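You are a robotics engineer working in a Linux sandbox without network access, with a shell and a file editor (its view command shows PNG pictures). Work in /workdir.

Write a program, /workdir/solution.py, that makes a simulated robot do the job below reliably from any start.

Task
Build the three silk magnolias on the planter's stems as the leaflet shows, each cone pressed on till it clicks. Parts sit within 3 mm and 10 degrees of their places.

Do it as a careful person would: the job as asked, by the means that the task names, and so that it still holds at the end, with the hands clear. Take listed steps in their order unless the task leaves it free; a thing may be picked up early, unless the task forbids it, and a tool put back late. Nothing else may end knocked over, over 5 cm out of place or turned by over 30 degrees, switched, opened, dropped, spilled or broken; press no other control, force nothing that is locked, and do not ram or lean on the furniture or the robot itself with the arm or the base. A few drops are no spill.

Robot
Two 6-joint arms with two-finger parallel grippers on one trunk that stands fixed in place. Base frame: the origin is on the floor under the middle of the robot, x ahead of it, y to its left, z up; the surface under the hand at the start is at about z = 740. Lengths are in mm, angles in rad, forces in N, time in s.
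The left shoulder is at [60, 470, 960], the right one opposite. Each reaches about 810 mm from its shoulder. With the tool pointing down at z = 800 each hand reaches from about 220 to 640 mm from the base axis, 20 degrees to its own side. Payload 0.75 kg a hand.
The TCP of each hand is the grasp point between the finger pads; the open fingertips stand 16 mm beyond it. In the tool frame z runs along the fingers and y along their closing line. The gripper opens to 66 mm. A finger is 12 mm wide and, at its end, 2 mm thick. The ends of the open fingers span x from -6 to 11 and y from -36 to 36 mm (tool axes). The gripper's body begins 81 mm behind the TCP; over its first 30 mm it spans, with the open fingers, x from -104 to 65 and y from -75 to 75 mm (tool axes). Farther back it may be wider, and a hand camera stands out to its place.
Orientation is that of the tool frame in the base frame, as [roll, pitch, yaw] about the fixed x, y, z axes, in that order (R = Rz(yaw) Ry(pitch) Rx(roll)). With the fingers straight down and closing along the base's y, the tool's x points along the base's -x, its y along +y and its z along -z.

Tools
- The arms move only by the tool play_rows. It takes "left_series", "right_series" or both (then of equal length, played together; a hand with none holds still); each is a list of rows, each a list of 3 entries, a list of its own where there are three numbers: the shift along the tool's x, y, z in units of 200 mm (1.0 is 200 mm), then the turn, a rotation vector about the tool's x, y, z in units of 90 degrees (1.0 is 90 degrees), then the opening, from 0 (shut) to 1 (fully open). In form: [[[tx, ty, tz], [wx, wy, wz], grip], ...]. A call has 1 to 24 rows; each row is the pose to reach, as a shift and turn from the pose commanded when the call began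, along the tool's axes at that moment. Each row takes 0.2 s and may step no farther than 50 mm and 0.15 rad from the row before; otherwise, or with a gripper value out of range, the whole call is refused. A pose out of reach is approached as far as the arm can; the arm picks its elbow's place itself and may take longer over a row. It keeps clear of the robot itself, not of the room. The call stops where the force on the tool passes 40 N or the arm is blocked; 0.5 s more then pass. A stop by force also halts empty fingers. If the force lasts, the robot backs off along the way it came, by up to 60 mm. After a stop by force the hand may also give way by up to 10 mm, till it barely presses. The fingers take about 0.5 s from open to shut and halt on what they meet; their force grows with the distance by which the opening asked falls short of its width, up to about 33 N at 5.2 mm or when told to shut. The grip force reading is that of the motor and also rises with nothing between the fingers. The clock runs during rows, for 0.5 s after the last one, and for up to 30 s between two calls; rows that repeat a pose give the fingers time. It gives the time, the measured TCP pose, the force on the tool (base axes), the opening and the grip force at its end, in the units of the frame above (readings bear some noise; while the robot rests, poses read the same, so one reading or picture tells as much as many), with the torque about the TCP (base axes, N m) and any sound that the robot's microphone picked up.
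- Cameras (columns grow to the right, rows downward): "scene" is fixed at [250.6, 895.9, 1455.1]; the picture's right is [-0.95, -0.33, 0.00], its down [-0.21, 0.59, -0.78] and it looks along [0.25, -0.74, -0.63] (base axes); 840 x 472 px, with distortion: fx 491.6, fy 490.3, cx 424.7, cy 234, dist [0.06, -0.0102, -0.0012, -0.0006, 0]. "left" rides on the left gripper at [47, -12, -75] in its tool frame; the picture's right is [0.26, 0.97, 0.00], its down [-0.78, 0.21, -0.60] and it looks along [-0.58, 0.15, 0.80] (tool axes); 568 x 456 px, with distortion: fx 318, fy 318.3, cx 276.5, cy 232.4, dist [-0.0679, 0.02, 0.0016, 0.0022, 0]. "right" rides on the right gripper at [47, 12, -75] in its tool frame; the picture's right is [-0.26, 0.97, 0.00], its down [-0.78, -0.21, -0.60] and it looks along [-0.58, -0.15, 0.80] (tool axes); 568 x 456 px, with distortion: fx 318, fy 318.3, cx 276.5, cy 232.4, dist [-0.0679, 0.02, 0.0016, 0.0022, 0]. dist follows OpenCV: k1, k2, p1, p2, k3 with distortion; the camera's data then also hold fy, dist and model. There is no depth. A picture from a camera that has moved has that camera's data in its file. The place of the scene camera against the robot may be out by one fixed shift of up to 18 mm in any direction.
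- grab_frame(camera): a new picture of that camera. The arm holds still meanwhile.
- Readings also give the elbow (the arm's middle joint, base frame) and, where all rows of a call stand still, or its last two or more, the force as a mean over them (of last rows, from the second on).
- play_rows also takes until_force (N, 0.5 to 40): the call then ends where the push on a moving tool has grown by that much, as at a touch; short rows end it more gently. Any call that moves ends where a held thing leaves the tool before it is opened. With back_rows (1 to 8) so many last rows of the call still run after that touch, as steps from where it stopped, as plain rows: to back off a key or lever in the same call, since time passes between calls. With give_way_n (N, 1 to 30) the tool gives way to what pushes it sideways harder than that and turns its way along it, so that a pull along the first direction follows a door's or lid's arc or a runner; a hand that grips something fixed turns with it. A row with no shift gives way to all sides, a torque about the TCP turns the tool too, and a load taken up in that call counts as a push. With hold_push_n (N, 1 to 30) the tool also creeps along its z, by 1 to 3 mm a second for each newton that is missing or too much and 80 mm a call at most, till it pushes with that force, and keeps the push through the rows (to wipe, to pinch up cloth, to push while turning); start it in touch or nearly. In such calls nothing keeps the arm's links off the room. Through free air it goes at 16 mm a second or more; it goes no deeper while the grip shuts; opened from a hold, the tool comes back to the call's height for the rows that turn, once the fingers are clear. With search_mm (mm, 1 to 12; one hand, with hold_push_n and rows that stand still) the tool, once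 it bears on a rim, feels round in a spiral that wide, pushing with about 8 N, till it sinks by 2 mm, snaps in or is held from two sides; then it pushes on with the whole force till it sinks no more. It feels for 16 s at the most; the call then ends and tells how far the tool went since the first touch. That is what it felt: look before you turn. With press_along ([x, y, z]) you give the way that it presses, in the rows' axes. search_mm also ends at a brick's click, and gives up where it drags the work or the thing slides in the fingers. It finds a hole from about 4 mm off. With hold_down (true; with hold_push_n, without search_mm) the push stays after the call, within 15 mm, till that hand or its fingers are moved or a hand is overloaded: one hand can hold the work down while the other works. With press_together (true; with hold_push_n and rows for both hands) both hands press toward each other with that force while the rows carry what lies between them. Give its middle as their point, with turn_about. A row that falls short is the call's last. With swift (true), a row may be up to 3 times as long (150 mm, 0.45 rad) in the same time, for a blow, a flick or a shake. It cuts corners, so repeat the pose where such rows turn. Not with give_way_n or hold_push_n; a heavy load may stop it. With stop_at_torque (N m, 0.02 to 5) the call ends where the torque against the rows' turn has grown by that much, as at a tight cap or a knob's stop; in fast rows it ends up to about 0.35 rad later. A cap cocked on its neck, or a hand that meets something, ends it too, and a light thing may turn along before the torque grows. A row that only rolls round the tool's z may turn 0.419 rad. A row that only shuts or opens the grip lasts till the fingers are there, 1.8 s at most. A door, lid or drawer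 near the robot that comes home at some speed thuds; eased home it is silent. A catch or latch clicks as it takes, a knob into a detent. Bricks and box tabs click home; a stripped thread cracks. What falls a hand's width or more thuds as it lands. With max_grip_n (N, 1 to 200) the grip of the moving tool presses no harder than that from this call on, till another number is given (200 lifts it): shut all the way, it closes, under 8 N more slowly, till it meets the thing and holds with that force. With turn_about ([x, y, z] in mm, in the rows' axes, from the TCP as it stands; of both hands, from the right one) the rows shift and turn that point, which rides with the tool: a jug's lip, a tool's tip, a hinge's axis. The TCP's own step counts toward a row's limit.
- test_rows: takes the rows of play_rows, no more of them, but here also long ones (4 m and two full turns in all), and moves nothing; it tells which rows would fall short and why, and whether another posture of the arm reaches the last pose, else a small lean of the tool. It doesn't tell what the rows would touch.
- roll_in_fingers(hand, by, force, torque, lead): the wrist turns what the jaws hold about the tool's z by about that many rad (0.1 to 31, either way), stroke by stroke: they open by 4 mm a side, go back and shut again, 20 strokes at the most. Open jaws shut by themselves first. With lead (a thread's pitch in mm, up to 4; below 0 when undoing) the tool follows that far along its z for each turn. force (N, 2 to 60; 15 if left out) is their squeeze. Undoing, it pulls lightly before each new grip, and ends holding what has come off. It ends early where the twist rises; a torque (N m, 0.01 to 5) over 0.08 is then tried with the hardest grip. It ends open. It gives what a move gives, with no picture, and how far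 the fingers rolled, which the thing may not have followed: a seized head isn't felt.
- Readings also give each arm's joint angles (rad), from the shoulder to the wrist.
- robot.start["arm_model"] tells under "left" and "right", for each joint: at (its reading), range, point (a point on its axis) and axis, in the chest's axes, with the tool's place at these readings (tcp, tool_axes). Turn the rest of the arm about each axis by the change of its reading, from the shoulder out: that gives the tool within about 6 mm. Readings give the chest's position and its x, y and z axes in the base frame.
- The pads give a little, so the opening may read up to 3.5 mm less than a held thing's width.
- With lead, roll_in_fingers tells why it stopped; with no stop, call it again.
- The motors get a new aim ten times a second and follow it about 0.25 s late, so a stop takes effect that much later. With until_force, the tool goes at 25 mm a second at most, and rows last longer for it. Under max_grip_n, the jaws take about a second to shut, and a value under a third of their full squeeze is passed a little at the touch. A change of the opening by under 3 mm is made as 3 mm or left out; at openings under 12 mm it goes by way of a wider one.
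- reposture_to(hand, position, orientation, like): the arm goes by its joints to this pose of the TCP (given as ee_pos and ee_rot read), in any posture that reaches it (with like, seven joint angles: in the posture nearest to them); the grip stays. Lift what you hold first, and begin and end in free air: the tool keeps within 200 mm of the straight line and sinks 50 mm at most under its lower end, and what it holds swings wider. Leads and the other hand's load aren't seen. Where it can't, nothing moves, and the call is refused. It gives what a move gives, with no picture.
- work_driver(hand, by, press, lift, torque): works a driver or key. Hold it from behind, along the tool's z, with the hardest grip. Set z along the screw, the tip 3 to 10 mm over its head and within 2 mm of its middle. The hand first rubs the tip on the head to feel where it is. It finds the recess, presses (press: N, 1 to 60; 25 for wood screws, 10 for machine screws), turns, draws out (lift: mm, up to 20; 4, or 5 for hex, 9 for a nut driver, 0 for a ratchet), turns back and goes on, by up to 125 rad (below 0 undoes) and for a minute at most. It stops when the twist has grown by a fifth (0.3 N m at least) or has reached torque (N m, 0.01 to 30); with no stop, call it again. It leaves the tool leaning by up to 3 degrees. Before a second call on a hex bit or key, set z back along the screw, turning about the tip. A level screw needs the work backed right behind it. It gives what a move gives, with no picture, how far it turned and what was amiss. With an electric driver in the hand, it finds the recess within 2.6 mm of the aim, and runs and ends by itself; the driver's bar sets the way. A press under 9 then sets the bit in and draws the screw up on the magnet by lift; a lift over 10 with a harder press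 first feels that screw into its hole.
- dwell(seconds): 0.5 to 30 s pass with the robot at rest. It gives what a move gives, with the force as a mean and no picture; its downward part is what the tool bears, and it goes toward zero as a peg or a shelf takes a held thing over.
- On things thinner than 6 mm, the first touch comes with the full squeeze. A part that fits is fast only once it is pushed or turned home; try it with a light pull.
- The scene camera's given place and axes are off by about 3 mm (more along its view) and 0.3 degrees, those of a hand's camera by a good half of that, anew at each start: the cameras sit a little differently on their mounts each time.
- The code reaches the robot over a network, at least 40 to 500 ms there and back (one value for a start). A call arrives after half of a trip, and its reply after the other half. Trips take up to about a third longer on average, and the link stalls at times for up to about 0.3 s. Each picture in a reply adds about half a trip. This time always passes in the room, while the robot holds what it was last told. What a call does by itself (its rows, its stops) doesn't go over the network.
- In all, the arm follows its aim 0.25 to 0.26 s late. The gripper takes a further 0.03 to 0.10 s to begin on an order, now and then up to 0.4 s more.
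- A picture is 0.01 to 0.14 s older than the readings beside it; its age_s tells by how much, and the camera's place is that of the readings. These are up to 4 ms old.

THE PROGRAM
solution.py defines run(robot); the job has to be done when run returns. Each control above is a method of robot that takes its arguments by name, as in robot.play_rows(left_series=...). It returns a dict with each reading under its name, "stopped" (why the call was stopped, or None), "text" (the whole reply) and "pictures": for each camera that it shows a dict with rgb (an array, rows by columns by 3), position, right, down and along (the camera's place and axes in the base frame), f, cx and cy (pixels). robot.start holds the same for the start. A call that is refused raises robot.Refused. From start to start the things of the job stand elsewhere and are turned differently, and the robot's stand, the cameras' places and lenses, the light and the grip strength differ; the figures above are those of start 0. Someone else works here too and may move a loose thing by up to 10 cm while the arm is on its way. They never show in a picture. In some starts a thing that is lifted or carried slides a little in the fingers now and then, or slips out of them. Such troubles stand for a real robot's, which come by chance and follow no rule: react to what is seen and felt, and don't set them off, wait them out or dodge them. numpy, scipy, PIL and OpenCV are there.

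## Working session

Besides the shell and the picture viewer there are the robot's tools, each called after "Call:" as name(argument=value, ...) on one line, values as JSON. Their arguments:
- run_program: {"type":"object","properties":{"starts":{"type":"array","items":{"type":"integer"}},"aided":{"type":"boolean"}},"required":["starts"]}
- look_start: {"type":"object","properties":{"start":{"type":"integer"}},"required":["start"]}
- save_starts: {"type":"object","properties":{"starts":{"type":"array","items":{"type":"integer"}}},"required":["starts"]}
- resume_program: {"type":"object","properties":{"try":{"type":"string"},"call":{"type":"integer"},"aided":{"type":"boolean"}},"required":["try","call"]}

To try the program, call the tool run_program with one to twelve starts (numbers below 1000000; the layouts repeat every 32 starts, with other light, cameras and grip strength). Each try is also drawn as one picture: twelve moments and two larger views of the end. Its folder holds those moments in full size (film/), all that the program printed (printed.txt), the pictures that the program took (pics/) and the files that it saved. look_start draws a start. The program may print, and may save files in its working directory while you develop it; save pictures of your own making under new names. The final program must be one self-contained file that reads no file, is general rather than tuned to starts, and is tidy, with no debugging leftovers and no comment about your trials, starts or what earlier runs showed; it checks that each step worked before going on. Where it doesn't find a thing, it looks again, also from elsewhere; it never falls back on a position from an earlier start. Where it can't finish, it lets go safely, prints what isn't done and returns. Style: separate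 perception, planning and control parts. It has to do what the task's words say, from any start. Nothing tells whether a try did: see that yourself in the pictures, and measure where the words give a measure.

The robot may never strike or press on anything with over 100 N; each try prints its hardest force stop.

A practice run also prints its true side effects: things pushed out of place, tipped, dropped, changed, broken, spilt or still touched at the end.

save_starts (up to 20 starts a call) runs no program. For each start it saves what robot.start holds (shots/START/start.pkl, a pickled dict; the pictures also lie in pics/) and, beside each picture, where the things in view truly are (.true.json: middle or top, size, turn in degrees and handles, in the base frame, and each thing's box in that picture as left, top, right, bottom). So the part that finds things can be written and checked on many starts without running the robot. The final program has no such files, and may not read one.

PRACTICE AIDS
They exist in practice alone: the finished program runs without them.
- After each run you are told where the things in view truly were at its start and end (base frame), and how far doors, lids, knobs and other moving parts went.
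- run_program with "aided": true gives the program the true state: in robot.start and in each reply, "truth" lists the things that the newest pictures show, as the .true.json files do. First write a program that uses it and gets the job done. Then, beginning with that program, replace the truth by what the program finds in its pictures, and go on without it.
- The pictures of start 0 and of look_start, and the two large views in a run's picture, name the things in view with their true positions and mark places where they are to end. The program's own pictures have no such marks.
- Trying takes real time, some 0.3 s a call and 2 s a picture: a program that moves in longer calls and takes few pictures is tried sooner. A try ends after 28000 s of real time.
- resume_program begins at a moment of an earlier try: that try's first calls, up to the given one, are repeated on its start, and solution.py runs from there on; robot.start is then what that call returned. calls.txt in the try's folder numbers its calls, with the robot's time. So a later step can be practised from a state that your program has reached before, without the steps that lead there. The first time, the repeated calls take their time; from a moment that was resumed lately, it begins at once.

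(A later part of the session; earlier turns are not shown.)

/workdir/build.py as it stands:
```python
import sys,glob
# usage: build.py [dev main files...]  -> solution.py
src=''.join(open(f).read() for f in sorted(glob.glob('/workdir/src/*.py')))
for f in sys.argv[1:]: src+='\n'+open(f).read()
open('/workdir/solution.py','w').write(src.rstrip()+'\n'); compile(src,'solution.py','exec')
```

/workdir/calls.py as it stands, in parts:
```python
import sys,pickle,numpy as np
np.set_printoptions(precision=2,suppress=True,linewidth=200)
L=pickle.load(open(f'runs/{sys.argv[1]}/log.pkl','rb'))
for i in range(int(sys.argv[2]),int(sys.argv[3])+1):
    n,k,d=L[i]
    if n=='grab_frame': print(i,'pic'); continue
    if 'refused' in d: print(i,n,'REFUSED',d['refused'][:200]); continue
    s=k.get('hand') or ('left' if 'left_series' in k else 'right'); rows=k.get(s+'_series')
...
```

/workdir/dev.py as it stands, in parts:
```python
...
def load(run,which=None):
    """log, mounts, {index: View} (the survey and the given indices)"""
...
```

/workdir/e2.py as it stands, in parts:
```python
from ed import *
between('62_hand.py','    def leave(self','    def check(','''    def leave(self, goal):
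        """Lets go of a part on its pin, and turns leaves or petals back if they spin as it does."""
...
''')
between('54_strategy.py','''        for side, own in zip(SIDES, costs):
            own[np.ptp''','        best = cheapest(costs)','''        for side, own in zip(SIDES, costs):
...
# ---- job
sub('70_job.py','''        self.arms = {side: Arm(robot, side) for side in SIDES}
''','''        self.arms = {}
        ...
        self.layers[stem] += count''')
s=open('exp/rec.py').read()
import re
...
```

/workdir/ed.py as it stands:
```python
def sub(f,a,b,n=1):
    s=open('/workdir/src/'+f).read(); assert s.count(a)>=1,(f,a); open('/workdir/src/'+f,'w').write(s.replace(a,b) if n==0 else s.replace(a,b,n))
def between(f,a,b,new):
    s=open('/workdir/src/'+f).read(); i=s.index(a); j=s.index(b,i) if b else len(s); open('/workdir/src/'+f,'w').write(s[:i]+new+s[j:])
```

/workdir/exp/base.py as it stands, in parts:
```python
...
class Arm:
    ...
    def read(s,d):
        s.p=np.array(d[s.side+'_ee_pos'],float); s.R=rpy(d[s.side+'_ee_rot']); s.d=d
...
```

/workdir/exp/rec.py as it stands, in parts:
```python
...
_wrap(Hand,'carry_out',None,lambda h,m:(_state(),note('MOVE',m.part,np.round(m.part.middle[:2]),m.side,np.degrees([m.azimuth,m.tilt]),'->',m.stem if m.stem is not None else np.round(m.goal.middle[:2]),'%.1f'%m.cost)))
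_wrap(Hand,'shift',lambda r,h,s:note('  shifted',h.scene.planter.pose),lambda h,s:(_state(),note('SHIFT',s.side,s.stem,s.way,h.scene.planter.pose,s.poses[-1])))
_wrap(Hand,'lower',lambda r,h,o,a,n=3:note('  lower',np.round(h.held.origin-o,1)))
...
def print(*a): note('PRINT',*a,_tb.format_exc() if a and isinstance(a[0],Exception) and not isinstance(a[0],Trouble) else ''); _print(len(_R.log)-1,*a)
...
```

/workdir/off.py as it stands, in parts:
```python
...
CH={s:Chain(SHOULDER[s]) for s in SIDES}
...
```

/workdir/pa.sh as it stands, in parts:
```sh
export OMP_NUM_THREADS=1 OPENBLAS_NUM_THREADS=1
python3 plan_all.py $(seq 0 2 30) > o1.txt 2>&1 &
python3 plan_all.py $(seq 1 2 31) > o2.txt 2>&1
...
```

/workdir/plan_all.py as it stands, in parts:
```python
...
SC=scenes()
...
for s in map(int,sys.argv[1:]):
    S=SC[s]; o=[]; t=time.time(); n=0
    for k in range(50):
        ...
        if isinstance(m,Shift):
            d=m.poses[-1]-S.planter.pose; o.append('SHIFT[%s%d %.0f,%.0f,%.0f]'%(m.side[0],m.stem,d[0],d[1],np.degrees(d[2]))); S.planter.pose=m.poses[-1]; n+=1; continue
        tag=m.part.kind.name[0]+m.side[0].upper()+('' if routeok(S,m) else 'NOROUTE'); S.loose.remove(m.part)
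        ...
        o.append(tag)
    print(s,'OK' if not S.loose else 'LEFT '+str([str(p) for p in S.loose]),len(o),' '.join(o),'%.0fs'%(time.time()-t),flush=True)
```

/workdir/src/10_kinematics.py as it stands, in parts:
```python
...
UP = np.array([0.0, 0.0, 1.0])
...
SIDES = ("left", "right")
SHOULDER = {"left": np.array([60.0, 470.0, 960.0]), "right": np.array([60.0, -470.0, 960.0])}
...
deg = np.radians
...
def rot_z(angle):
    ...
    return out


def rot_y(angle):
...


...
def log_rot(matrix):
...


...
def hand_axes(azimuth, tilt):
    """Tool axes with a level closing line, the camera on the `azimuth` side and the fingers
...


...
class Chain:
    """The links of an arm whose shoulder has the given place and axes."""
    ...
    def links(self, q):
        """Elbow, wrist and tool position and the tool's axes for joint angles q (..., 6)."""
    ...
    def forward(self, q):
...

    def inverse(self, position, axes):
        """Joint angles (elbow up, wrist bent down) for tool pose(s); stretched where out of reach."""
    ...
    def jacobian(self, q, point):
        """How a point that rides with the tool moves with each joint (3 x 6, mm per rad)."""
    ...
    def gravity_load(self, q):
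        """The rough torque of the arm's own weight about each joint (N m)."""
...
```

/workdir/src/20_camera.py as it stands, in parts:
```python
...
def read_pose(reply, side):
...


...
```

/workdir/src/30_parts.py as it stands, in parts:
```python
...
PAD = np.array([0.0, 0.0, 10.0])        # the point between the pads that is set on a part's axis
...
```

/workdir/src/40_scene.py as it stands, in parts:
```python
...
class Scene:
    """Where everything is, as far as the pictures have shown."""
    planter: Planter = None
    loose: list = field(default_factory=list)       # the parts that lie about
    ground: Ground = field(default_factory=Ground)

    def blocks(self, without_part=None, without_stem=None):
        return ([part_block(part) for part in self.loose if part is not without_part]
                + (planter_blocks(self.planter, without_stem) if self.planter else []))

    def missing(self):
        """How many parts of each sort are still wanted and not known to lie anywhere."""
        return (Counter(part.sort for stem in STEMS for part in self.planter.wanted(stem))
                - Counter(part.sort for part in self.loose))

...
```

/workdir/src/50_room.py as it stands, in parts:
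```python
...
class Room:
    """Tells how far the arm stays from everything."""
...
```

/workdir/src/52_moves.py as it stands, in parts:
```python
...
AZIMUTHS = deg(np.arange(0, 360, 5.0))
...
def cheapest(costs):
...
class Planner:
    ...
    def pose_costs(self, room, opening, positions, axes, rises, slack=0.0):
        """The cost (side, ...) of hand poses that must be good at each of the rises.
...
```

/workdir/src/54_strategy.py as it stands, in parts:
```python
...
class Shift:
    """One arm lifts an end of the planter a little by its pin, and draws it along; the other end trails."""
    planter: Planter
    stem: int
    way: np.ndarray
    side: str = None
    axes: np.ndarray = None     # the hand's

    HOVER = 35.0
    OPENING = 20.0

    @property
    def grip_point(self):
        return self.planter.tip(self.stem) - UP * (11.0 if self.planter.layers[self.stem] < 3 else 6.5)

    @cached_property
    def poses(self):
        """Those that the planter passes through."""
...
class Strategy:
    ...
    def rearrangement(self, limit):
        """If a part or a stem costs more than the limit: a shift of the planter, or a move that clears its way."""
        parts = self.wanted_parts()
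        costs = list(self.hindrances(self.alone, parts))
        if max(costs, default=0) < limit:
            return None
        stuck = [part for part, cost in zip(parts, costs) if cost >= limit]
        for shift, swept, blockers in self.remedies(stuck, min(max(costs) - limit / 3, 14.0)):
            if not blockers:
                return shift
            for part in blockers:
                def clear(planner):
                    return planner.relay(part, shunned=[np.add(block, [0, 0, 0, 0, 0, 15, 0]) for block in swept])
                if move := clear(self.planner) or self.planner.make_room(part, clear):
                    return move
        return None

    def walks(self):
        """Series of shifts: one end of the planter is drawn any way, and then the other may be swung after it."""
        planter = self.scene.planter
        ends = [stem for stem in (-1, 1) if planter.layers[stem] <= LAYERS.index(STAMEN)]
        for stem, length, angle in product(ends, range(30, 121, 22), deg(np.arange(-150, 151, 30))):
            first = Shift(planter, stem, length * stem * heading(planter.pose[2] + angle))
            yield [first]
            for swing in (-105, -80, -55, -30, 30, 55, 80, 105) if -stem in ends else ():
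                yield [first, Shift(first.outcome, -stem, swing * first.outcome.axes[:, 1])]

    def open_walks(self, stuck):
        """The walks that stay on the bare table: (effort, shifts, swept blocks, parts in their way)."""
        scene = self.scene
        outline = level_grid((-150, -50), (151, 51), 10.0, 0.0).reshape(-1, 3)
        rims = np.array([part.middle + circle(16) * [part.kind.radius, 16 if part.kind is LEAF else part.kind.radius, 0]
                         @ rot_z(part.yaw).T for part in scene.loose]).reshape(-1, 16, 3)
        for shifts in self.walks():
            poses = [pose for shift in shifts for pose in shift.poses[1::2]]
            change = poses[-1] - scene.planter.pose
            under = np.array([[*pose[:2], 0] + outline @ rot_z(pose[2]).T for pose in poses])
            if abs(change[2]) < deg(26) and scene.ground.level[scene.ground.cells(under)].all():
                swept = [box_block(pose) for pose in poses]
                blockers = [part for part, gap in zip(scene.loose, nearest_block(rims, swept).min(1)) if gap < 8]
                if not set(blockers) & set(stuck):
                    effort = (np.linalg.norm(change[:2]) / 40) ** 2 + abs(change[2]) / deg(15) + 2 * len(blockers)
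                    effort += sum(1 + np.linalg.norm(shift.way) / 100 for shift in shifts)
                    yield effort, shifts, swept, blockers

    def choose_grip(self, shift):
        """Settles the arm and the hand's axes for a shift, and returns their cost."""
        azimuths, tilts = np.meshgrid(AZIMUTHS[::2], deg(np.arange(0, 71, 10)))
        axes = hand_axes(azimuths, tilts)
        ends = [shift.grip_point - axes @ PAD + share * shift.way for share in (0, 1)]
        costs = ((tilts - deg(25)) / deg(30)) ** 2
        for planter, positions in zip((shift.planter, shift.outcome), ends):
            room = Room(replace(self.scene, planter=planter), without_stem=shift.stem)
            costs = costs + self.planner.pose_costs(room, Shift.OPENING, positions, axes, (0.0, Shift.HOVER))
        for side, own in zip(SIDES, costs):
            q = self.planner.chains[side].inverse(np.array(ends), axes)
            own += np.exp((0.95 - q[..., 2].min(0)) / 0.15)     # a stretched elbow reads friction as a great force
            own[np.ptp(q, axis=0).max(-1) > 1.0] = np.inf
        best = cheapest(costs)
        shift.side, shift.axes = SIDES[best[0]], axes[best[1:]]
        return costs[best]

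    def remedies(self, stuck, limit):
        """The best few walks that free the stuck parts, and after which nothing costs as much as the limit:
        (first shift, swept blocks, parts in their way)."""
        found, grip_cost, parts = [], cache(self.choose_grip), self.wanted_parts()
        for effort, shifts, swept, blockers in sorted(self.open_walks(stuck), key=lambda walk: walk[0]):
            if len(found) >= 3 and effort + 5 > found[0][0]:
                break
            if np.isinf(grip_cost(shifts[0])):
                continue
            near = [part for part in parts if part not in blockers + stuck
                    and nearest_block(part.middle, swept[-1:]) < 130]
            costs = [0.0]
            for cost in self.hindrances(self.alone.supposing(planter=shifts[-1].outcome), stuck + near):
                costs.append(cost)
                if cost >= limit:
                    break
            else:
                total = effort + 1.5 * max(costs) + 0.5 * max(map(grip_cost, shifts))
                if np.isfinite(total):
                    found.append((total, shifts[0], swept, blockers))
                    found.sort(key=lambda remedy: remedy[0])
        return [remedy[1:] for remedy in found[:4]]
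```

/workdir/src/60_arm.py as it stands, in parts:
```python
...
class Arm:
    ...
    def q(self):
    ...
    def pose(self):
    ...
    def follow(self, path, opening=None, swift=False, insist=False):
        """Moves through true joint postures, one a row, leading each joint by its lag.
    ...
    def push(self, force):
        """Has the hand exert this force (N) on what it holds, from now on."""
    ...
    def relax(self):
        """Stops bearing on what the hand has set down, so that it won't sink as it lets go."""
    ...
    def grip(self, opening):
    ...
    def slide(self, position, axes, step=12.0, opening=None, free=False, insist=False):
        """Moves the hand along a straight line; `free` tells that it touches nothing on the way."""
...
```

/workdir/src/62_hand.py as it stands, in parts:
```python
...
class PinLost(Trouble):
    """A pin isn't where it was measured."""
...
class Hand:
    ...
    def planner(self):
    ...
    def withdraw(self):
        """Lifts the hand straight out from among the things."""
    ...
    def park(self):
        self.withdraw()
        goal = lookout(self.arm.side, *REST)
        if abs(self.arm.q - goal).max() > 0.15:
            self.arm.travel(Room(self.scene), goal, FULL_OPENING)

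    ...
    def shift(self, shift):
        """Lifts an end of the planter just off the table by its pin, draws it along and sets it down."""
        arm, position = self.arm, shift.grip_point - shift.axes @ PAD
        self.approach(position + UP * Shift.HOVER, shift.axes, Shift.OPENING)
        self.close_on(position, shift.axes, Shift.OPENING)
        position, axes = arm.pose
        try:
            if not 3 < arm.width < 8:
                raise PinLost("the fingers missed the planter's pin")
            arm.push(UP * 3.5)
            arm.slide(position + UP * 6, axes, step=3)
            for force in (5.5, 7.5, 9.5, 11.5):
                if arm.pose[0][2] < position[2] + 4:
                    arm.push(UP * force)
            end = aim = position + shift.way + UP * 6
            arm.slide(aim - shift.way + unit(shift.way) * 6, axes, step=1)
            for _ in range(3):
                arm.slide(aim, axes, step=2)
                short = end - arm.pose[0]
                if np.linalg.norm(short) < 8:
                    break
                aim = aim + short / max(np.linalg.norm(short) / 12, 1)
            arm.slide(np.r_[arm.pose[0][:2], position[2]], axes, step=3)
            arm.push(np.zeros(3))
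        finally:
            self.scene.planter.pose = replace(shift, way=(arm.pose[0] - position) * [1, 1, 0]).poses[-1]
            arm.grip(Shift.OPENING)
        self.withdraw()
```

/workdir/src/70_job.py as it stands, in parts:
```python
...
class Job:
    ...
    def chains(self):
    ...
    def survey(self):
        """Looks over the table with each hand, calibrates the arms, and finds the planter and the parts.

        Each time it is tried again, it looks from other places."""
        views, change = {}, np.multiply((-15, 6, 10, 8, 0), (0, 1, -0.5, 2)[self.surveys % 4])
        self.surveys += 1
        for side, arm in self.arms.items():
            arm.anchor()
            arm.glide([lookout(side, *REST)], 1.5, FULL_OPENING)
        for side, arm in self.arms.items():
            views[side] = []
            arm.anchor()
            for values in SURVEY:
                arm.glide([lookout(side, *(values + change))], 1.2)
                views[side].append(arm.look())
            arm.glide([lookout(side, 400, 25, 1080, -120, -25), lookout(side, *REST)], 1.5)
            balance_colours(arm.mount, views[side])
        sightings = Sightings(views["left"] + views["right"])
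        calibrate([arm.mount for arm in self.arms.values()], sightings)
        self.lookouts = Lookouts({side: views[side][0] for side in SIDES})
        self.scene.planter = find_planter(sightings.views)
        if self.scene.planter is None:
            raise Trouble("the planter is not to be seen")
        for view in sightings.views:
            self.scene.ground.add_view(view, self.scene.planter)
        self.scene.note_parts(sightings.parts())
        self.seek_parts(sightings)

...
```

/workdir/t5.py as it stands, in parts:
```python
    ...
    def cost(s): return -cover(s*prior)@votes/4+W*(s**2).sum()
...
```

```bash
cd /workdir; export OMP_NUM_THREADS=1 OPENBLAS_NUM_THREADS=1
cat > fr.py <<'E'
exec(open('dev.py').read())
def J6(ch,q):
    elbow,wrist,pos,axes=ch.links(q); waist=rot_z(q[0]); fore=waist@rot_y(q[1]+q[2])
    h=np.array([waist[:,2],waist[:,1],waist[:,1],fore[:,2],(fore@rot_z(q[3]))[:,1],axes[:,2]])
    return np.r_[ch.jacobian(q,pos)*1e-3,h.T]
if __name__=='__main__':
  for run in sys.argv[1:]:
    L=pickle.load(open(f'runs/{run}/log.pkl','rb')); R=[]; last={}
    for i,(n,k,d) in enumerate(L):
        if n=='grab_frame' or 'refused' in d: continue
        for s in SIDES:
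            ch=Chain(SHOULDER[s]); q=ch.inverse(*read_pose(d,s))
            if s+'_series' in k and s in last and not d['stopped']:
                tau=J6(ch,q).T@np.r_[d[s+'_wrist_force'],d[s+'_ft_torque']]
                R.append(np.r_[q-last[s],tau,ch.gravity_load(q),q,np.linalg.norm(d[s+'_wrist_force']),i,d[s+'_grip_width']])
            last[s]=q
    R=np.array(R); print(run)
    for j in range(5):
        out=[]
        for sg in (1,-1):
            m=(R[:,j]*sg>0.03)
            out.append(np.percentile(R[m,6+j],[10,50,90]))
        print(j,*out)
    m=(R[:,1]<-0.02)&(R[:,2]>0.02)
    print('inward',np.c_[R[m,20],R[m,24],R[m,7],R[m,8],R[m,13],R[m,14]][np.argsort(R[m,20])][:8])
    m=np.argsort(-R[:,24])[:5]; print(np.c_[R[m,25],R[m,20],R[m,24],R[m,7],R[m,8],R[m,13],R[m,14]])
E
python3 fr.py 020_start14 020_start3; for r in 020_start5 020_start21 020_start14; do i=$(grep -m1 SHIFT runs/$r/notes.txt | cut -d' ' -f1); grep -m1 SHIFT runs/$r/notes.txt | cut -c1-100; python3 calls.py $r $((i+12)) $((i+19)) | cut -c1-150; done
```

```text
020_start14
0 [-0.87  0.33  0.67] [-0.68 -0.11  1.11]
1 [-2.   -0.05  1.1 ] [-0.12  0.24  3.25]
2 [-3.1  -2.24 -0.15] [-0.76  2.63  3.69]
3 [-0.45  0.02  0.29] [-0.23 -0.09  0.3 ]
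4 [-1.98 -1.26  2.62] [-1.94  0.06  2.37]
inward [[ 0.8  17.24  1.95 -1.35  9.3   3.7 ]
 [ 0.84 21.25 -1.58 -4.58  8.56  3.75]
 [ 0.86  4.29  2.01  0.71  7.9   3.61]
 [ 0.87  6.88  1.21 -0.47  7.92  3.62]
 [ 0.99 18.31 -0.52 -4.01  7.32  3.73]
 [ 1.    3.64 -0.66  0.19  7.86  3.66]
 [ 1.   16.76  0.02 -3.38  7.29  3.74]
 [ 1.04 14.28  1.47  3.68  7.87  3.92]]
[[ 58.     1.55  30.14   7.83  -1.35   6.92   3.42]
 [ 59.     1.54  29.81  10.66   1.71   6.92   3.43]
 [ 56.     1.4   28.83   6.43  -2.07   7.4    3.5 ]
 [ 57.     1.53  27.5    6.5   -1.81   7.     3.43]
 [312.     0.64  26.61  -0.44  -3.86   9.12   3.81]]
020_start3
0 [-1.18  0.3   0.95] [-0.82 -0.23  1.27]
1 [-1.95  0.02  1.17] [-0.44  0.32  3.72]
2 [-3.85 -2.25 -0.28] [0.25 2.61 4.01]
3 [-0.29  0.04  0.28] [-0.3  -0.05  0.38]
4 [-1.89 -0.37  2.48] [-2.34  0.07  2.55]
inward [[ 0.82 22.77 -0.22 -3.93  8.75  3.77]
 [ 0.84 13.31  0.71 -1.94  7.95  3.61]
 [ 0.86 20.11 -0.73 -4.    7.91  3.62]
 [ 0.97 16.68  1.34  4.01  7.93  3.73]
 [ 0.99 18.75 -0.48 -4.06  7.3   3.73]
 [ 1.   20.17 -0.58 -4.47  7.29  3.74]
 [ 1.03  9.8  -1.44 -2.78  7.45  3.69]
 [ 1.12  6.18 -0.86  0.72  7.97  3.76]]
[[199.     0.9   37.18   5.34  -2.46   9.03   3.83]
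 [111.     0.86  27.45   7.75   0.88   9.09   3.84]
 [256.     0.6   26.76  -1.2   -4.43   9.     3.71]
 [110.     0.86  26.05   7.71   1.17   9.09   3.84]
 [201.     1.25  25.7    5.86  -1.06   8.28   3.66]]
42 59 SHIFT left -1 [-45.51 -25.16  -0.  ] [521.21  68.41  -0.02] [475.42  54.24   0.07]
54 play l 12 [-3.3  8.1  5.3] t107.5 [397.7  82.1 909.8] F [ 13.1  -9.4 -13.3] q [0.78 0.44 1.5  0.24 0.95 2.51] w 5.5   
55 play l 24 [ 9.  38.6  5.4] t112.9 [372.1  68.6 906.9] F [ 16.1 -13.1 -14.2] q [0.85 0.41 1.55 0.2  0.91 2.61] w 5.5   
56 play l 5 [1.6 5.8 0.5] t114.5 [367.3  65.7 906.9] F [ 16.4 -12.1 -14.2] q [0.86 0.41 1.55 0.2  0.9  2.62] w 5.5   
57 play l 18 [ 3.2 12.3 -1.4] t118.7 [353.2  58.7 907.1] F [ 12.3  -8.3 -16. ] q [0.89 0.41 1.56 0.19 0.91 2.65] w 5.5   
58 play l 4 [ -7.9 -15.8   5.8] t120.0 [353.2  57.8 907. ] F [  8.5 -12.3  -8.4] q [0.89 0.4  1.57 0.22 0.89 2.6 ] w 5.5   
59 play l 3 [-8.   1.4  8.6] t121.2 [353.2  58.1 907.1] F [  8.3 -11.3  -4.1] q [0.89 0.4  1.58 0.22 0.88 2.59] w 5.5   
60 play l 1 [0. 0. 0.] t122.2 [353.8  59.4 906.9] F [  8.2 -10.1  -2.5] q [0.89 0.4  1.58 0.21 0.88 2.6 ] w 19.7   
61 play l 5 [ 16.7   0.4 -38.5] t123.8 [355.   57.9 943.9] F [ 0.9 -1.9 -6. ] q [0.89 0.36 1.5  0.2  0.99 2.62] w 19.7   
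42 57 SHIFT left 1 [-43.94  27.81   0.  ] [535.33  74.02   1.53] [511.16 102.61   1.69]
54 play l 2 [-0.4 -0.3 -0.2] t93.8 [489.  206.2 918.8] F [ 15.8 -15.   -8.2] q [ 0.63  0.36  1.6  -0.27  0.87 -2.37] w 5.8   
55 play l 16 [  4.2 -13.4   0.6] t97.5 [490.8 223.3 915.8] F [  9.  -10.8 -12.4] q [ 0.6   0.35  1.62 -0.27  0.87 -2.4 ] w 5.8   
56 play l 3 [-9.4  9.7  3.9] t98.8 [490.1 223.2 915.4] F [ 7.8 -5.7 -0.8] q [ 0.6   0.35  1.64 -0.28  0.85 -2.37] w 5.8   
57 play l 3 [-2.8 -0.9  3. ] t99.9 [489.7 223.1 915.5] F [ 5.3 -3.1 -5.9] q [ 0.61  0.34  1.65 -0.29  0.84 -2.36] w 5.8   
58 play l 1 [0. 0. 0.] t100.9 [489.5 222.9 915.5] F [ 6.8 -4.7 -2.3] q [ 0.61  0.34  1.65 -0.29  0.84 -2.36] w 19.4   
59 play l 5 [ 17.5   2.  -37.2] t102.5 [490.2 223.5 951.4] F [ 1.3 -0.8 -5.5] q [ 0.61  0.3   1.58 -0.26  0.94 -2.39] w 19.4   
60 play l 24 [76.2 71.4 -3.7] t107.9 [558.9 152.7 999.3] F [-5.8  1.2  0.8] q [0.45 0.45 1.29 0.48 0.85 2.21] w 65.9   
61 play l 3 [ 1.2 -1.5  0.7] t109.0 [560.8 152.9 999.5] F [-10.7   4.7  -3.2] q [0.44 0.45 1.29 0.5  0.85 2.29] w 65.9   
42 63 SHIFT left 1 [-13.02  27.03   0.  ] [510.73 -20.15   3.07] [496.28  -4.79   2.97]
54 play l 3 [ 2.3 -0.6 -2. ] t110.6 [386.3  -9.6 910.4] F [  6.4  -7.5 -12.3] q [0.91 0.54 1.38 0.29 0.75 2.48] w 5.4   
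55 play l 3 [ 2.3 -0.6 -2. ] t112.0 [387.2 -10.1 911.6] F [  6.5  -8.1 -12.2] q [0.91 0.54 1.38 0.29 0.75 2.48] w 5.4   
56 play l 9 [-7.4  4.8 -0.1] t114.4 [384.8  -8.6 908. ] F [ 15.1 -20.9 -12.9] q [0.91 0.53 1.41 0.29 0.73 2.47] w 5.4   
57 play l 16 [-21.5   4.  -11.9] t118.3 [381.4  17.4 908. ] F [ 16.7 -17.1 -13.6] q [0.88 0.46 1.53 0.32 0.68 2.42] w 5.4   
58 play l 13 [ 2.1 11.9 -5. ] t121.6 [377.4  21.3 908.3] F [ 17.6 -17.2 -17.4] q [0.89 0.45 1.55 0.31 0.68 2.44] w 5.4   
59 play l 17 [11.9  4.2 -5.1] t125.7 [369.   14.7 911.6] F [ 14.1 -14.8 -21.7] q [0.91 0.44 1.54 0.3  0.69 2.48] w 5.4   
60 play l 4 [-24.6 -11.3  25.3] t127.1 [367.9  13.9 909.8] F [ 0.4 -0.5 -4.1] q [0.9  0.44 1.55 0.33 0.67 2.44] w 5.4   
61 play l 3 [-13.    3.7  10.1] t128.4 [367.2  14.3 908.1] F [-5.3  4.2  3.4] q [0.9  0.44 1.56 0.34 0.67 2.41] w 5.4   
```

```bash
cd /workdir; export OMP_NUM_THREADS=1 OPENBLAS_NUM_THREADS=1
cat > e3.py <<'E'
from ed import *
sub('54_strategy.py','''    axes: np.ndarray = None     # the hand's
''','''    axes: np.ndarray = None     # the hand's as it takes the pin
    stroke: np.ndarray = None   # how far the joints turn as it draws
''')
between('54_strategy.py','    def choose_grip(','    def remedies','''    def choose_grip(self, shift):
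        """Settles the arm, the hand's axes and the joints' stroke for a shift, and returns their cost.

        Where the elbow is nearly stretched, friction reads as a great force if it turns against the
        shoulder; the hand then draws by swinging down, while the pin swivels between the fingers."""
        azimuths, tilts = np.meshgrid(AZIMUTHS[::2], deg(np.arange(0, 71, 10)))
        axes, ends = hand_axes(azimuths, tilts), []
        for planter, way in ((shift.planter, 0.0), (shift.outcome, shift.way)):
            room = Room(replace(self.scene, planter=planter), without_stem=shift.stem)
            positions = shift.grip_point + way - axes @ PAD
            ends.append((self.planner.pose_costs(room, Shift.OPENING, positions, axes, (0.0, Shift.HOVER)),
                         np.array([self.planner.chains[side].inverse(positions, axes) for side in SIDES])))
        (first_costs, first), (last_costs, last) = ends
        options = []
        for swing in range(3):
            stroke = last[:, :len(tilts) - swing] - first[:, swing:]
            elbow = first[:, swing:, :, 2] + np.minimum(stroke[..., 2], 0)
            rising = (stroke[..., 1] < 0) & (stroke[..., 2] < -0.005)
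            costs = (first_costs[:, swing:] + last_costs[:, :len(tilts) - swing] + 0.8 * swing
                     + ((tilts[swing:] - deg(25)) / deg(35)) ** 2 + np.exp((np.where(rising, 0.75, 1.25) - elbow) / 0.1))
            costs[(abs(stroke).max(-1) > 1.0) | (~rising & (elbow < 1.1))] = np.inf
            best = cheapest(costs)
            options.append((costs[best], SIDES[best[0]], axes[swing:][best[1:]], stroke[best]))
        cost, shift.side, shift.axes, shift.stroke = min(options, key=lambda option: option[0])
        return cost

''')
between('62_hand.py','        position, axes = arm.pose\n        try:\n            if not 3 <','        self.withdraw()\n\0' if 0 else None,'''        position, axes = arm.pose
        length, start = np.linalg.norm(shift.way), position + axes @ PAD

        def moved():
            return arm.pose[0] + arm.pose[1] @ PAD - start

        try:
            if not 3 < arm.width < 8:
                raise PinLost("the fingers missed the planter's pin")
            arm.push(UP * 3.5)
            arm.slide(position + UP * 6, axes, step=3)
            for force in (5.5, 7.5, 9.5, 11.5):
                if moved()[2] < 4:
                    arm.push(UP * force)
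            aim, stroke = arm.q, shift.stroke / length
            for limit in (length, 12, 12):
                left = min(length - moved() @ shift.way / length, limit)
                if left > 6:
                    path = np.linspace(aim, aim + left * stroke, int(left / 2) + 2)[1:]
                    arm.follow(path)
                    aim = path[-1]
            arm.slide(arm.pose[0] - UP * moved()[2], arm.pose[1], step=3)
            arm.push(np.zeros(3))
        finally:
            self.scene.planter.pose = replace(shift, way=moved() * [1, 1, 0]).poses[-1]
            arm.relax()
            arm.grip(Shift.OPENING)
        self.withdraw()
''')
s=open('exp/rec.py').read()
s=s.replace("s.way,h.scene.planter.pose,s.poses[-1])","s.way,h.scene.planter.pose,s.poses[-1],'stroke',s.stroke)")
open('exp/rec.py','w').write(s)
s=open('plan_all.py').read()
s=s.replace("o.append('SHIFT[%s%d %.0f,%.0f,%.0f]'%(m.side[0],m.stem,d[0],d[1],np.degrees(d[2])))","q=CH[m.side].inverse(m.grip_point-m.axes@PAD,m.axes); o.append('SHIFT[%s%d %.0f,%.0f,%.0f e%.2f sw%.0f]'%(m.side[0],m.stem,d[0],d[1],np.degrees(d[2]),q[2],np.degrees(np.linalg.norm(log_rot(CH[m.side].forward(q+m.stroke)[1]@m.axes.T)))))")
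s=s.replace("S=SC[s]; o=[]","S=SC[s]; P0=S.planter.pose.copy(); o=[]").replace("len(o),' '.join(o)","len(o),'moved %.0f %.0f'%(np.linalg.norm((S.planter.pose-P0)[:2]),np.degrees(S.planter.pose-P0)[2]),' '.join(o)")
open('plan_all.py','w').write(s)
E
python3 e3.py; python3 build.py exp/rec.py
(python3 plan_all.py 0 3 6 10 13 21 24 28 > o1.txt 2>&1 & python3 plan_all.py 2 5 7 11 14 23 26 30 > o2.txt 2>&1; wait); cat o1.txt o2.txt | sort -n | sed -E 's/ [lwnsc][LR][0-9]+//g'
```

```text
0 OK 21 moved 41 -16 SHIFT[l-1 -39,-10,-16 e0.89 sw20] sL> lR> nR> cR> cL> 21s
2 OK 23 moved 46 -15 sR> SHIFT[r1 -30,35,-15 e1.44 sw0] lL> cR> cL> wL> wL> cL> 42s
3 OK 22 moved 28 11 SHIFT[l-1 -26,10,11 e1.06 sw20] cL> wL> wL> nR> cR> cL> 19s
5 OK 20 moved 74 0 SHIFT[l-1 -74,1,0 e1.51 sw0] nR> cR> cR> cL> 24s
6 OK 24 moved 67 5 nL> SHIFT[l1 -40,4,16 e1.55 sw0] sR> sL> SHIFT[l-1 -26,-10,-11 e1.15 sw10] cL> cL> nR> cL> 81s
7 OK 20 moved 20 6 SHIFT[l-1 -19,6,6 e0.87 sw10] cR> lR> cR> cR> 18s
10 OK 21 moved 16 6 SHIFT[l-1 -15,6,6 e1.07 sw10] sL> sL> wL> nR> sL> 22s
11 OK 21 moved 41 -16 SHIFT[r1 -40,-4,-16 e1.34 sw0] sL> cR> cR> cR> cR> 59s
13 OK 23 moved 41 16 SHIFT[l-1 -40,7,16 e1.61 sw0] sL> cL> lR> nR> cL> cL> cL> 78s
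14 OK 23 moved 42 -16 SHIFT[r-1 -14,16,-5 e1.47 sw0] SHIFT[r1 -28,-18,-10 e0.96 sw20] sL> nR> wL> sL> cL> cL> 68s
21 OK 23 moved 74 -8 SHIFT[l-1 -24,29,9 e1.55 sw0] SHIFT[l1 -28,-5,-11 e1.00 sw10] cL> SHIFT[r1 -12,15,-6 e1.47 sw0] lL> nR> cR> cR> 39s
23 OK 18 moved 46 -15 SHIFT[r1 -44,14,-15 e0.94 sw20] wL> wL> 19s
24 OK 19 moved 30 0 SHIFT[r-1 5,-30,0 e1.34 sw0] wL> nR> cL> 20s
26 OK 21 moved 58 -20 SHIFT[r-1 -53,22,-20 e0.69 sw20] lL> lR> nR> cL> cR> 20s
28 OK 21 moved 28 -11 SHIFT[r1 -28,-2,-11 e1.44 sw0] sL> cR> cL> cL> cR> 21s
30 OK 22 moved 27 -3 SHIFT[r-1 -6,-27,-3 e1.36 sw0] lR> wL> wL> sL> cR> cL> 23s
```

```bash
cd /workdir; export OMP_NUM_THREADS=1 OPENBLAS_NUM_THREADS=1; cat off.py | head -30
cat > e4.py <<'E'
from ed import *
sub('40_scene.py','''    ground: Ground = field(default_factory=Ground)
''','''    ground: Ground = field(default_factory=Ground)
    home: np.ndarray = None                         # the planter's pose at the start
''')
sub('70_job.py','''        for view in sightings.views:
            self.scene.ground''','''        self.scene.home = self.scene.planter.pose.copy()
        for view in sightings.views:
            self.scene.ground''')
sub('54_strategy.py','''        for shift, swept, blockers in self.remedies(stuck, min(max(costs) - limit / 3, 14.0)):''','''        stray_cost = 12.0 if max(costs) > 16 or limit < 6 else np.inf
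        for shift, swept, blockers in self.remedies(stuck, min(max(costs) - limit / 3, 14.0), stray_cost):''')
sub('54_strategy.py','def open_walks(self, stuck):','def open_walks(self, stuck, stray_cost):')
sub('54_strategy.py','''(effort, shifts, swept blocks, parts in their way)."""
        scene = self.scene''','''(effort, shifts, swept blocks, parts in their way).

        `stray_cost` is that of leaving the planter far from where it stood at the start."""
        scene = self.scene''')
sub('54_strategy.py','change = poses[-1] - scene.planter.pose','change = poses[-1] - scene.home')
sub('54_strategy.py','''                    yield effort, shifts''','''                    effort += stray_cost if np.linalg.norm(change[:2]) > 45 else 0.0
                    yield effort, shifts''')
sub('54_strategy.py','def remedies(self, stuck, limit):','def remedies(self, stuck, limit, stray_cost):')
sub('54_strategy.py','self.open_walks(stuck), key=lambda walk: walk[0]):\n            if len(found) >= 3 and effort + 5 > found[0][0]:','self.open_walks(stuck, stray_cost), key=lambda walk: walk[0]):\n            if np.isinf(effort) or (len(found) >= 3 and effort + 5 > found[0][0]):')
sub('54_strategy.py','range(30, 121, 22)','(28, 42, 58, 76, 96, 118)')
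s=open('plan_all.py').read()
s=s.replace("P0=S.planter.pose.copy();","P0=S.home=S.planter.pose.copy();")
open('plan_all.py','w').write(s)
E
python3 e4.py; python3 build.py exp/rec.py
(python3 plan_all.py 0 3 6 10 13 21 24 28 > o1.txt 2>&1 & python3 plan_all.py 2 5 7 11 14 23 26 30 > o2.txt 2>&1; wait); cat o1.txt o2.txt | sort -n | sed -E 's/ [lwnsc][LR][0-3]\b//g'
```

```text
exec(open('dev.py').read())
import warnings; warnings.simplefilter('ignore')
KN={'leaf pair':LEAF,'wide petal ring':WIDE,'narrow petal ring':NARROW,'stamen ring':STAMEN,'flower cone':CONE}
CH={s:Chain(SHOULDER[s]) for s in SIDES}
def scenes():
    SC=pickle.load(open('/workdir/scenes.pkl','rb')); K={k.name:k for k in LAYERS}; out=[]
    for S in SC:
        g=Ground(); g.wood,g.known=S.ground.wood,S.ground.known; g._derive()
        out.append(Scene(Planter(S.planter.pose),[Part(K[p.kind.name],p.pink,p.origin,p.axes) for p in S.loose],g))
    return out
0 OK 21 moved 42 -16 SHIFT[l-1 -41,-10,-16 e0.89 sw20] sL> lR> nR> cR> cL> 25s
2 OK 23 moved 42 -25 sR> SHIFT[l-1 14,14,-5 e1.44 sw0] cL> SHIFT[r1 -54,1,-20 e1.55 sw0] lL> cR> wL4 nL4 cL> cL> 69s
3 OK 20 moved 31 12 SHIFT[l-1 -29,11,12 e0.86 sw20] cL> lR4 wL> wL> nR> cR4 cR4 29s
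5 OK 23 moved 38 13 SHIFT[l-1 -37,-11,4 e1.51 sw0] SHIFT[l1 0,23,9 e0.91 sw10] cL> lR4 nR> nR> sR4 cR> cR> cL> 29s
6 OK 22 moved 42 16 nL> SHIFT[l1 -41,4,16 e1.55 sw0] cL> lR> nR> sL4 cR5 cL> cL> 41s
7 OK 20 moved 18 5 SHIFT[l-1 -17,6,5 e0.87 sw10] cR> lR> cR> cR> 15s
10 OK 21 moved 15 6 SHIFT[l-1 -14,5,6 e1.07 sw10] sL> sL> wL> nR> sL> cL4 cR5 18s
11 OK 21 moved 31 -12 SHIFT[r1 -31,-2,-12 e1.34 sw0] sL> cR> cR> wL5 sL6 cR> cR> 28s
13 OK 23 moved 42 16 SHIFT[l-1 -41,7,16 e1.61 sw0] sL> cL> lR> nR> cL> cL> cL> 31s
14 OK 23 moved 31 -21 SHIFT[r-1 -13,14,-5 e1.47 sw0] SHIFT[r1 -2,-42,-16 e0.96 sw20] lL> nR> wL> sL> cL> cR5 cL> 60s
21 OK 22 moved 66 1 SHIFT[r1 -24,28,-12 e1.34 sw0] SHIFT[l-1 -30,11,12 e1.61 sw0] cL> lL> nR> cR5 cR> cR> 37s
23 OK 18 moved 37 -12 SHIFT[r1 -35,11,-12 e1.10 sw20] lR4 wL> wL> cR5 17s
24 OK 19 moved 28 0 SHIFT[r-1 5,-28,0 e1.34 sw0] wL> wR4 nR> cL> 15s
26 OK 22 moved 31 -12 SHIFT[l-1 -28,-14,-12 e0.89 sw10] cL> cR> lR> wL6 nR> cL> cR> 25s
28 OK 22 moved 23 -9 SHIFT[r1 -22,-1,-9 e1.44 sw0] sL> cR> cL> lR5 nR> cR7 cL> cR> 28s
30 OK 22 moved 26 -3 SHIFT[r-1 -5,-25,-3 e1.36 sw0] lR> wL> wL> sL> cR> cL> 22s
```

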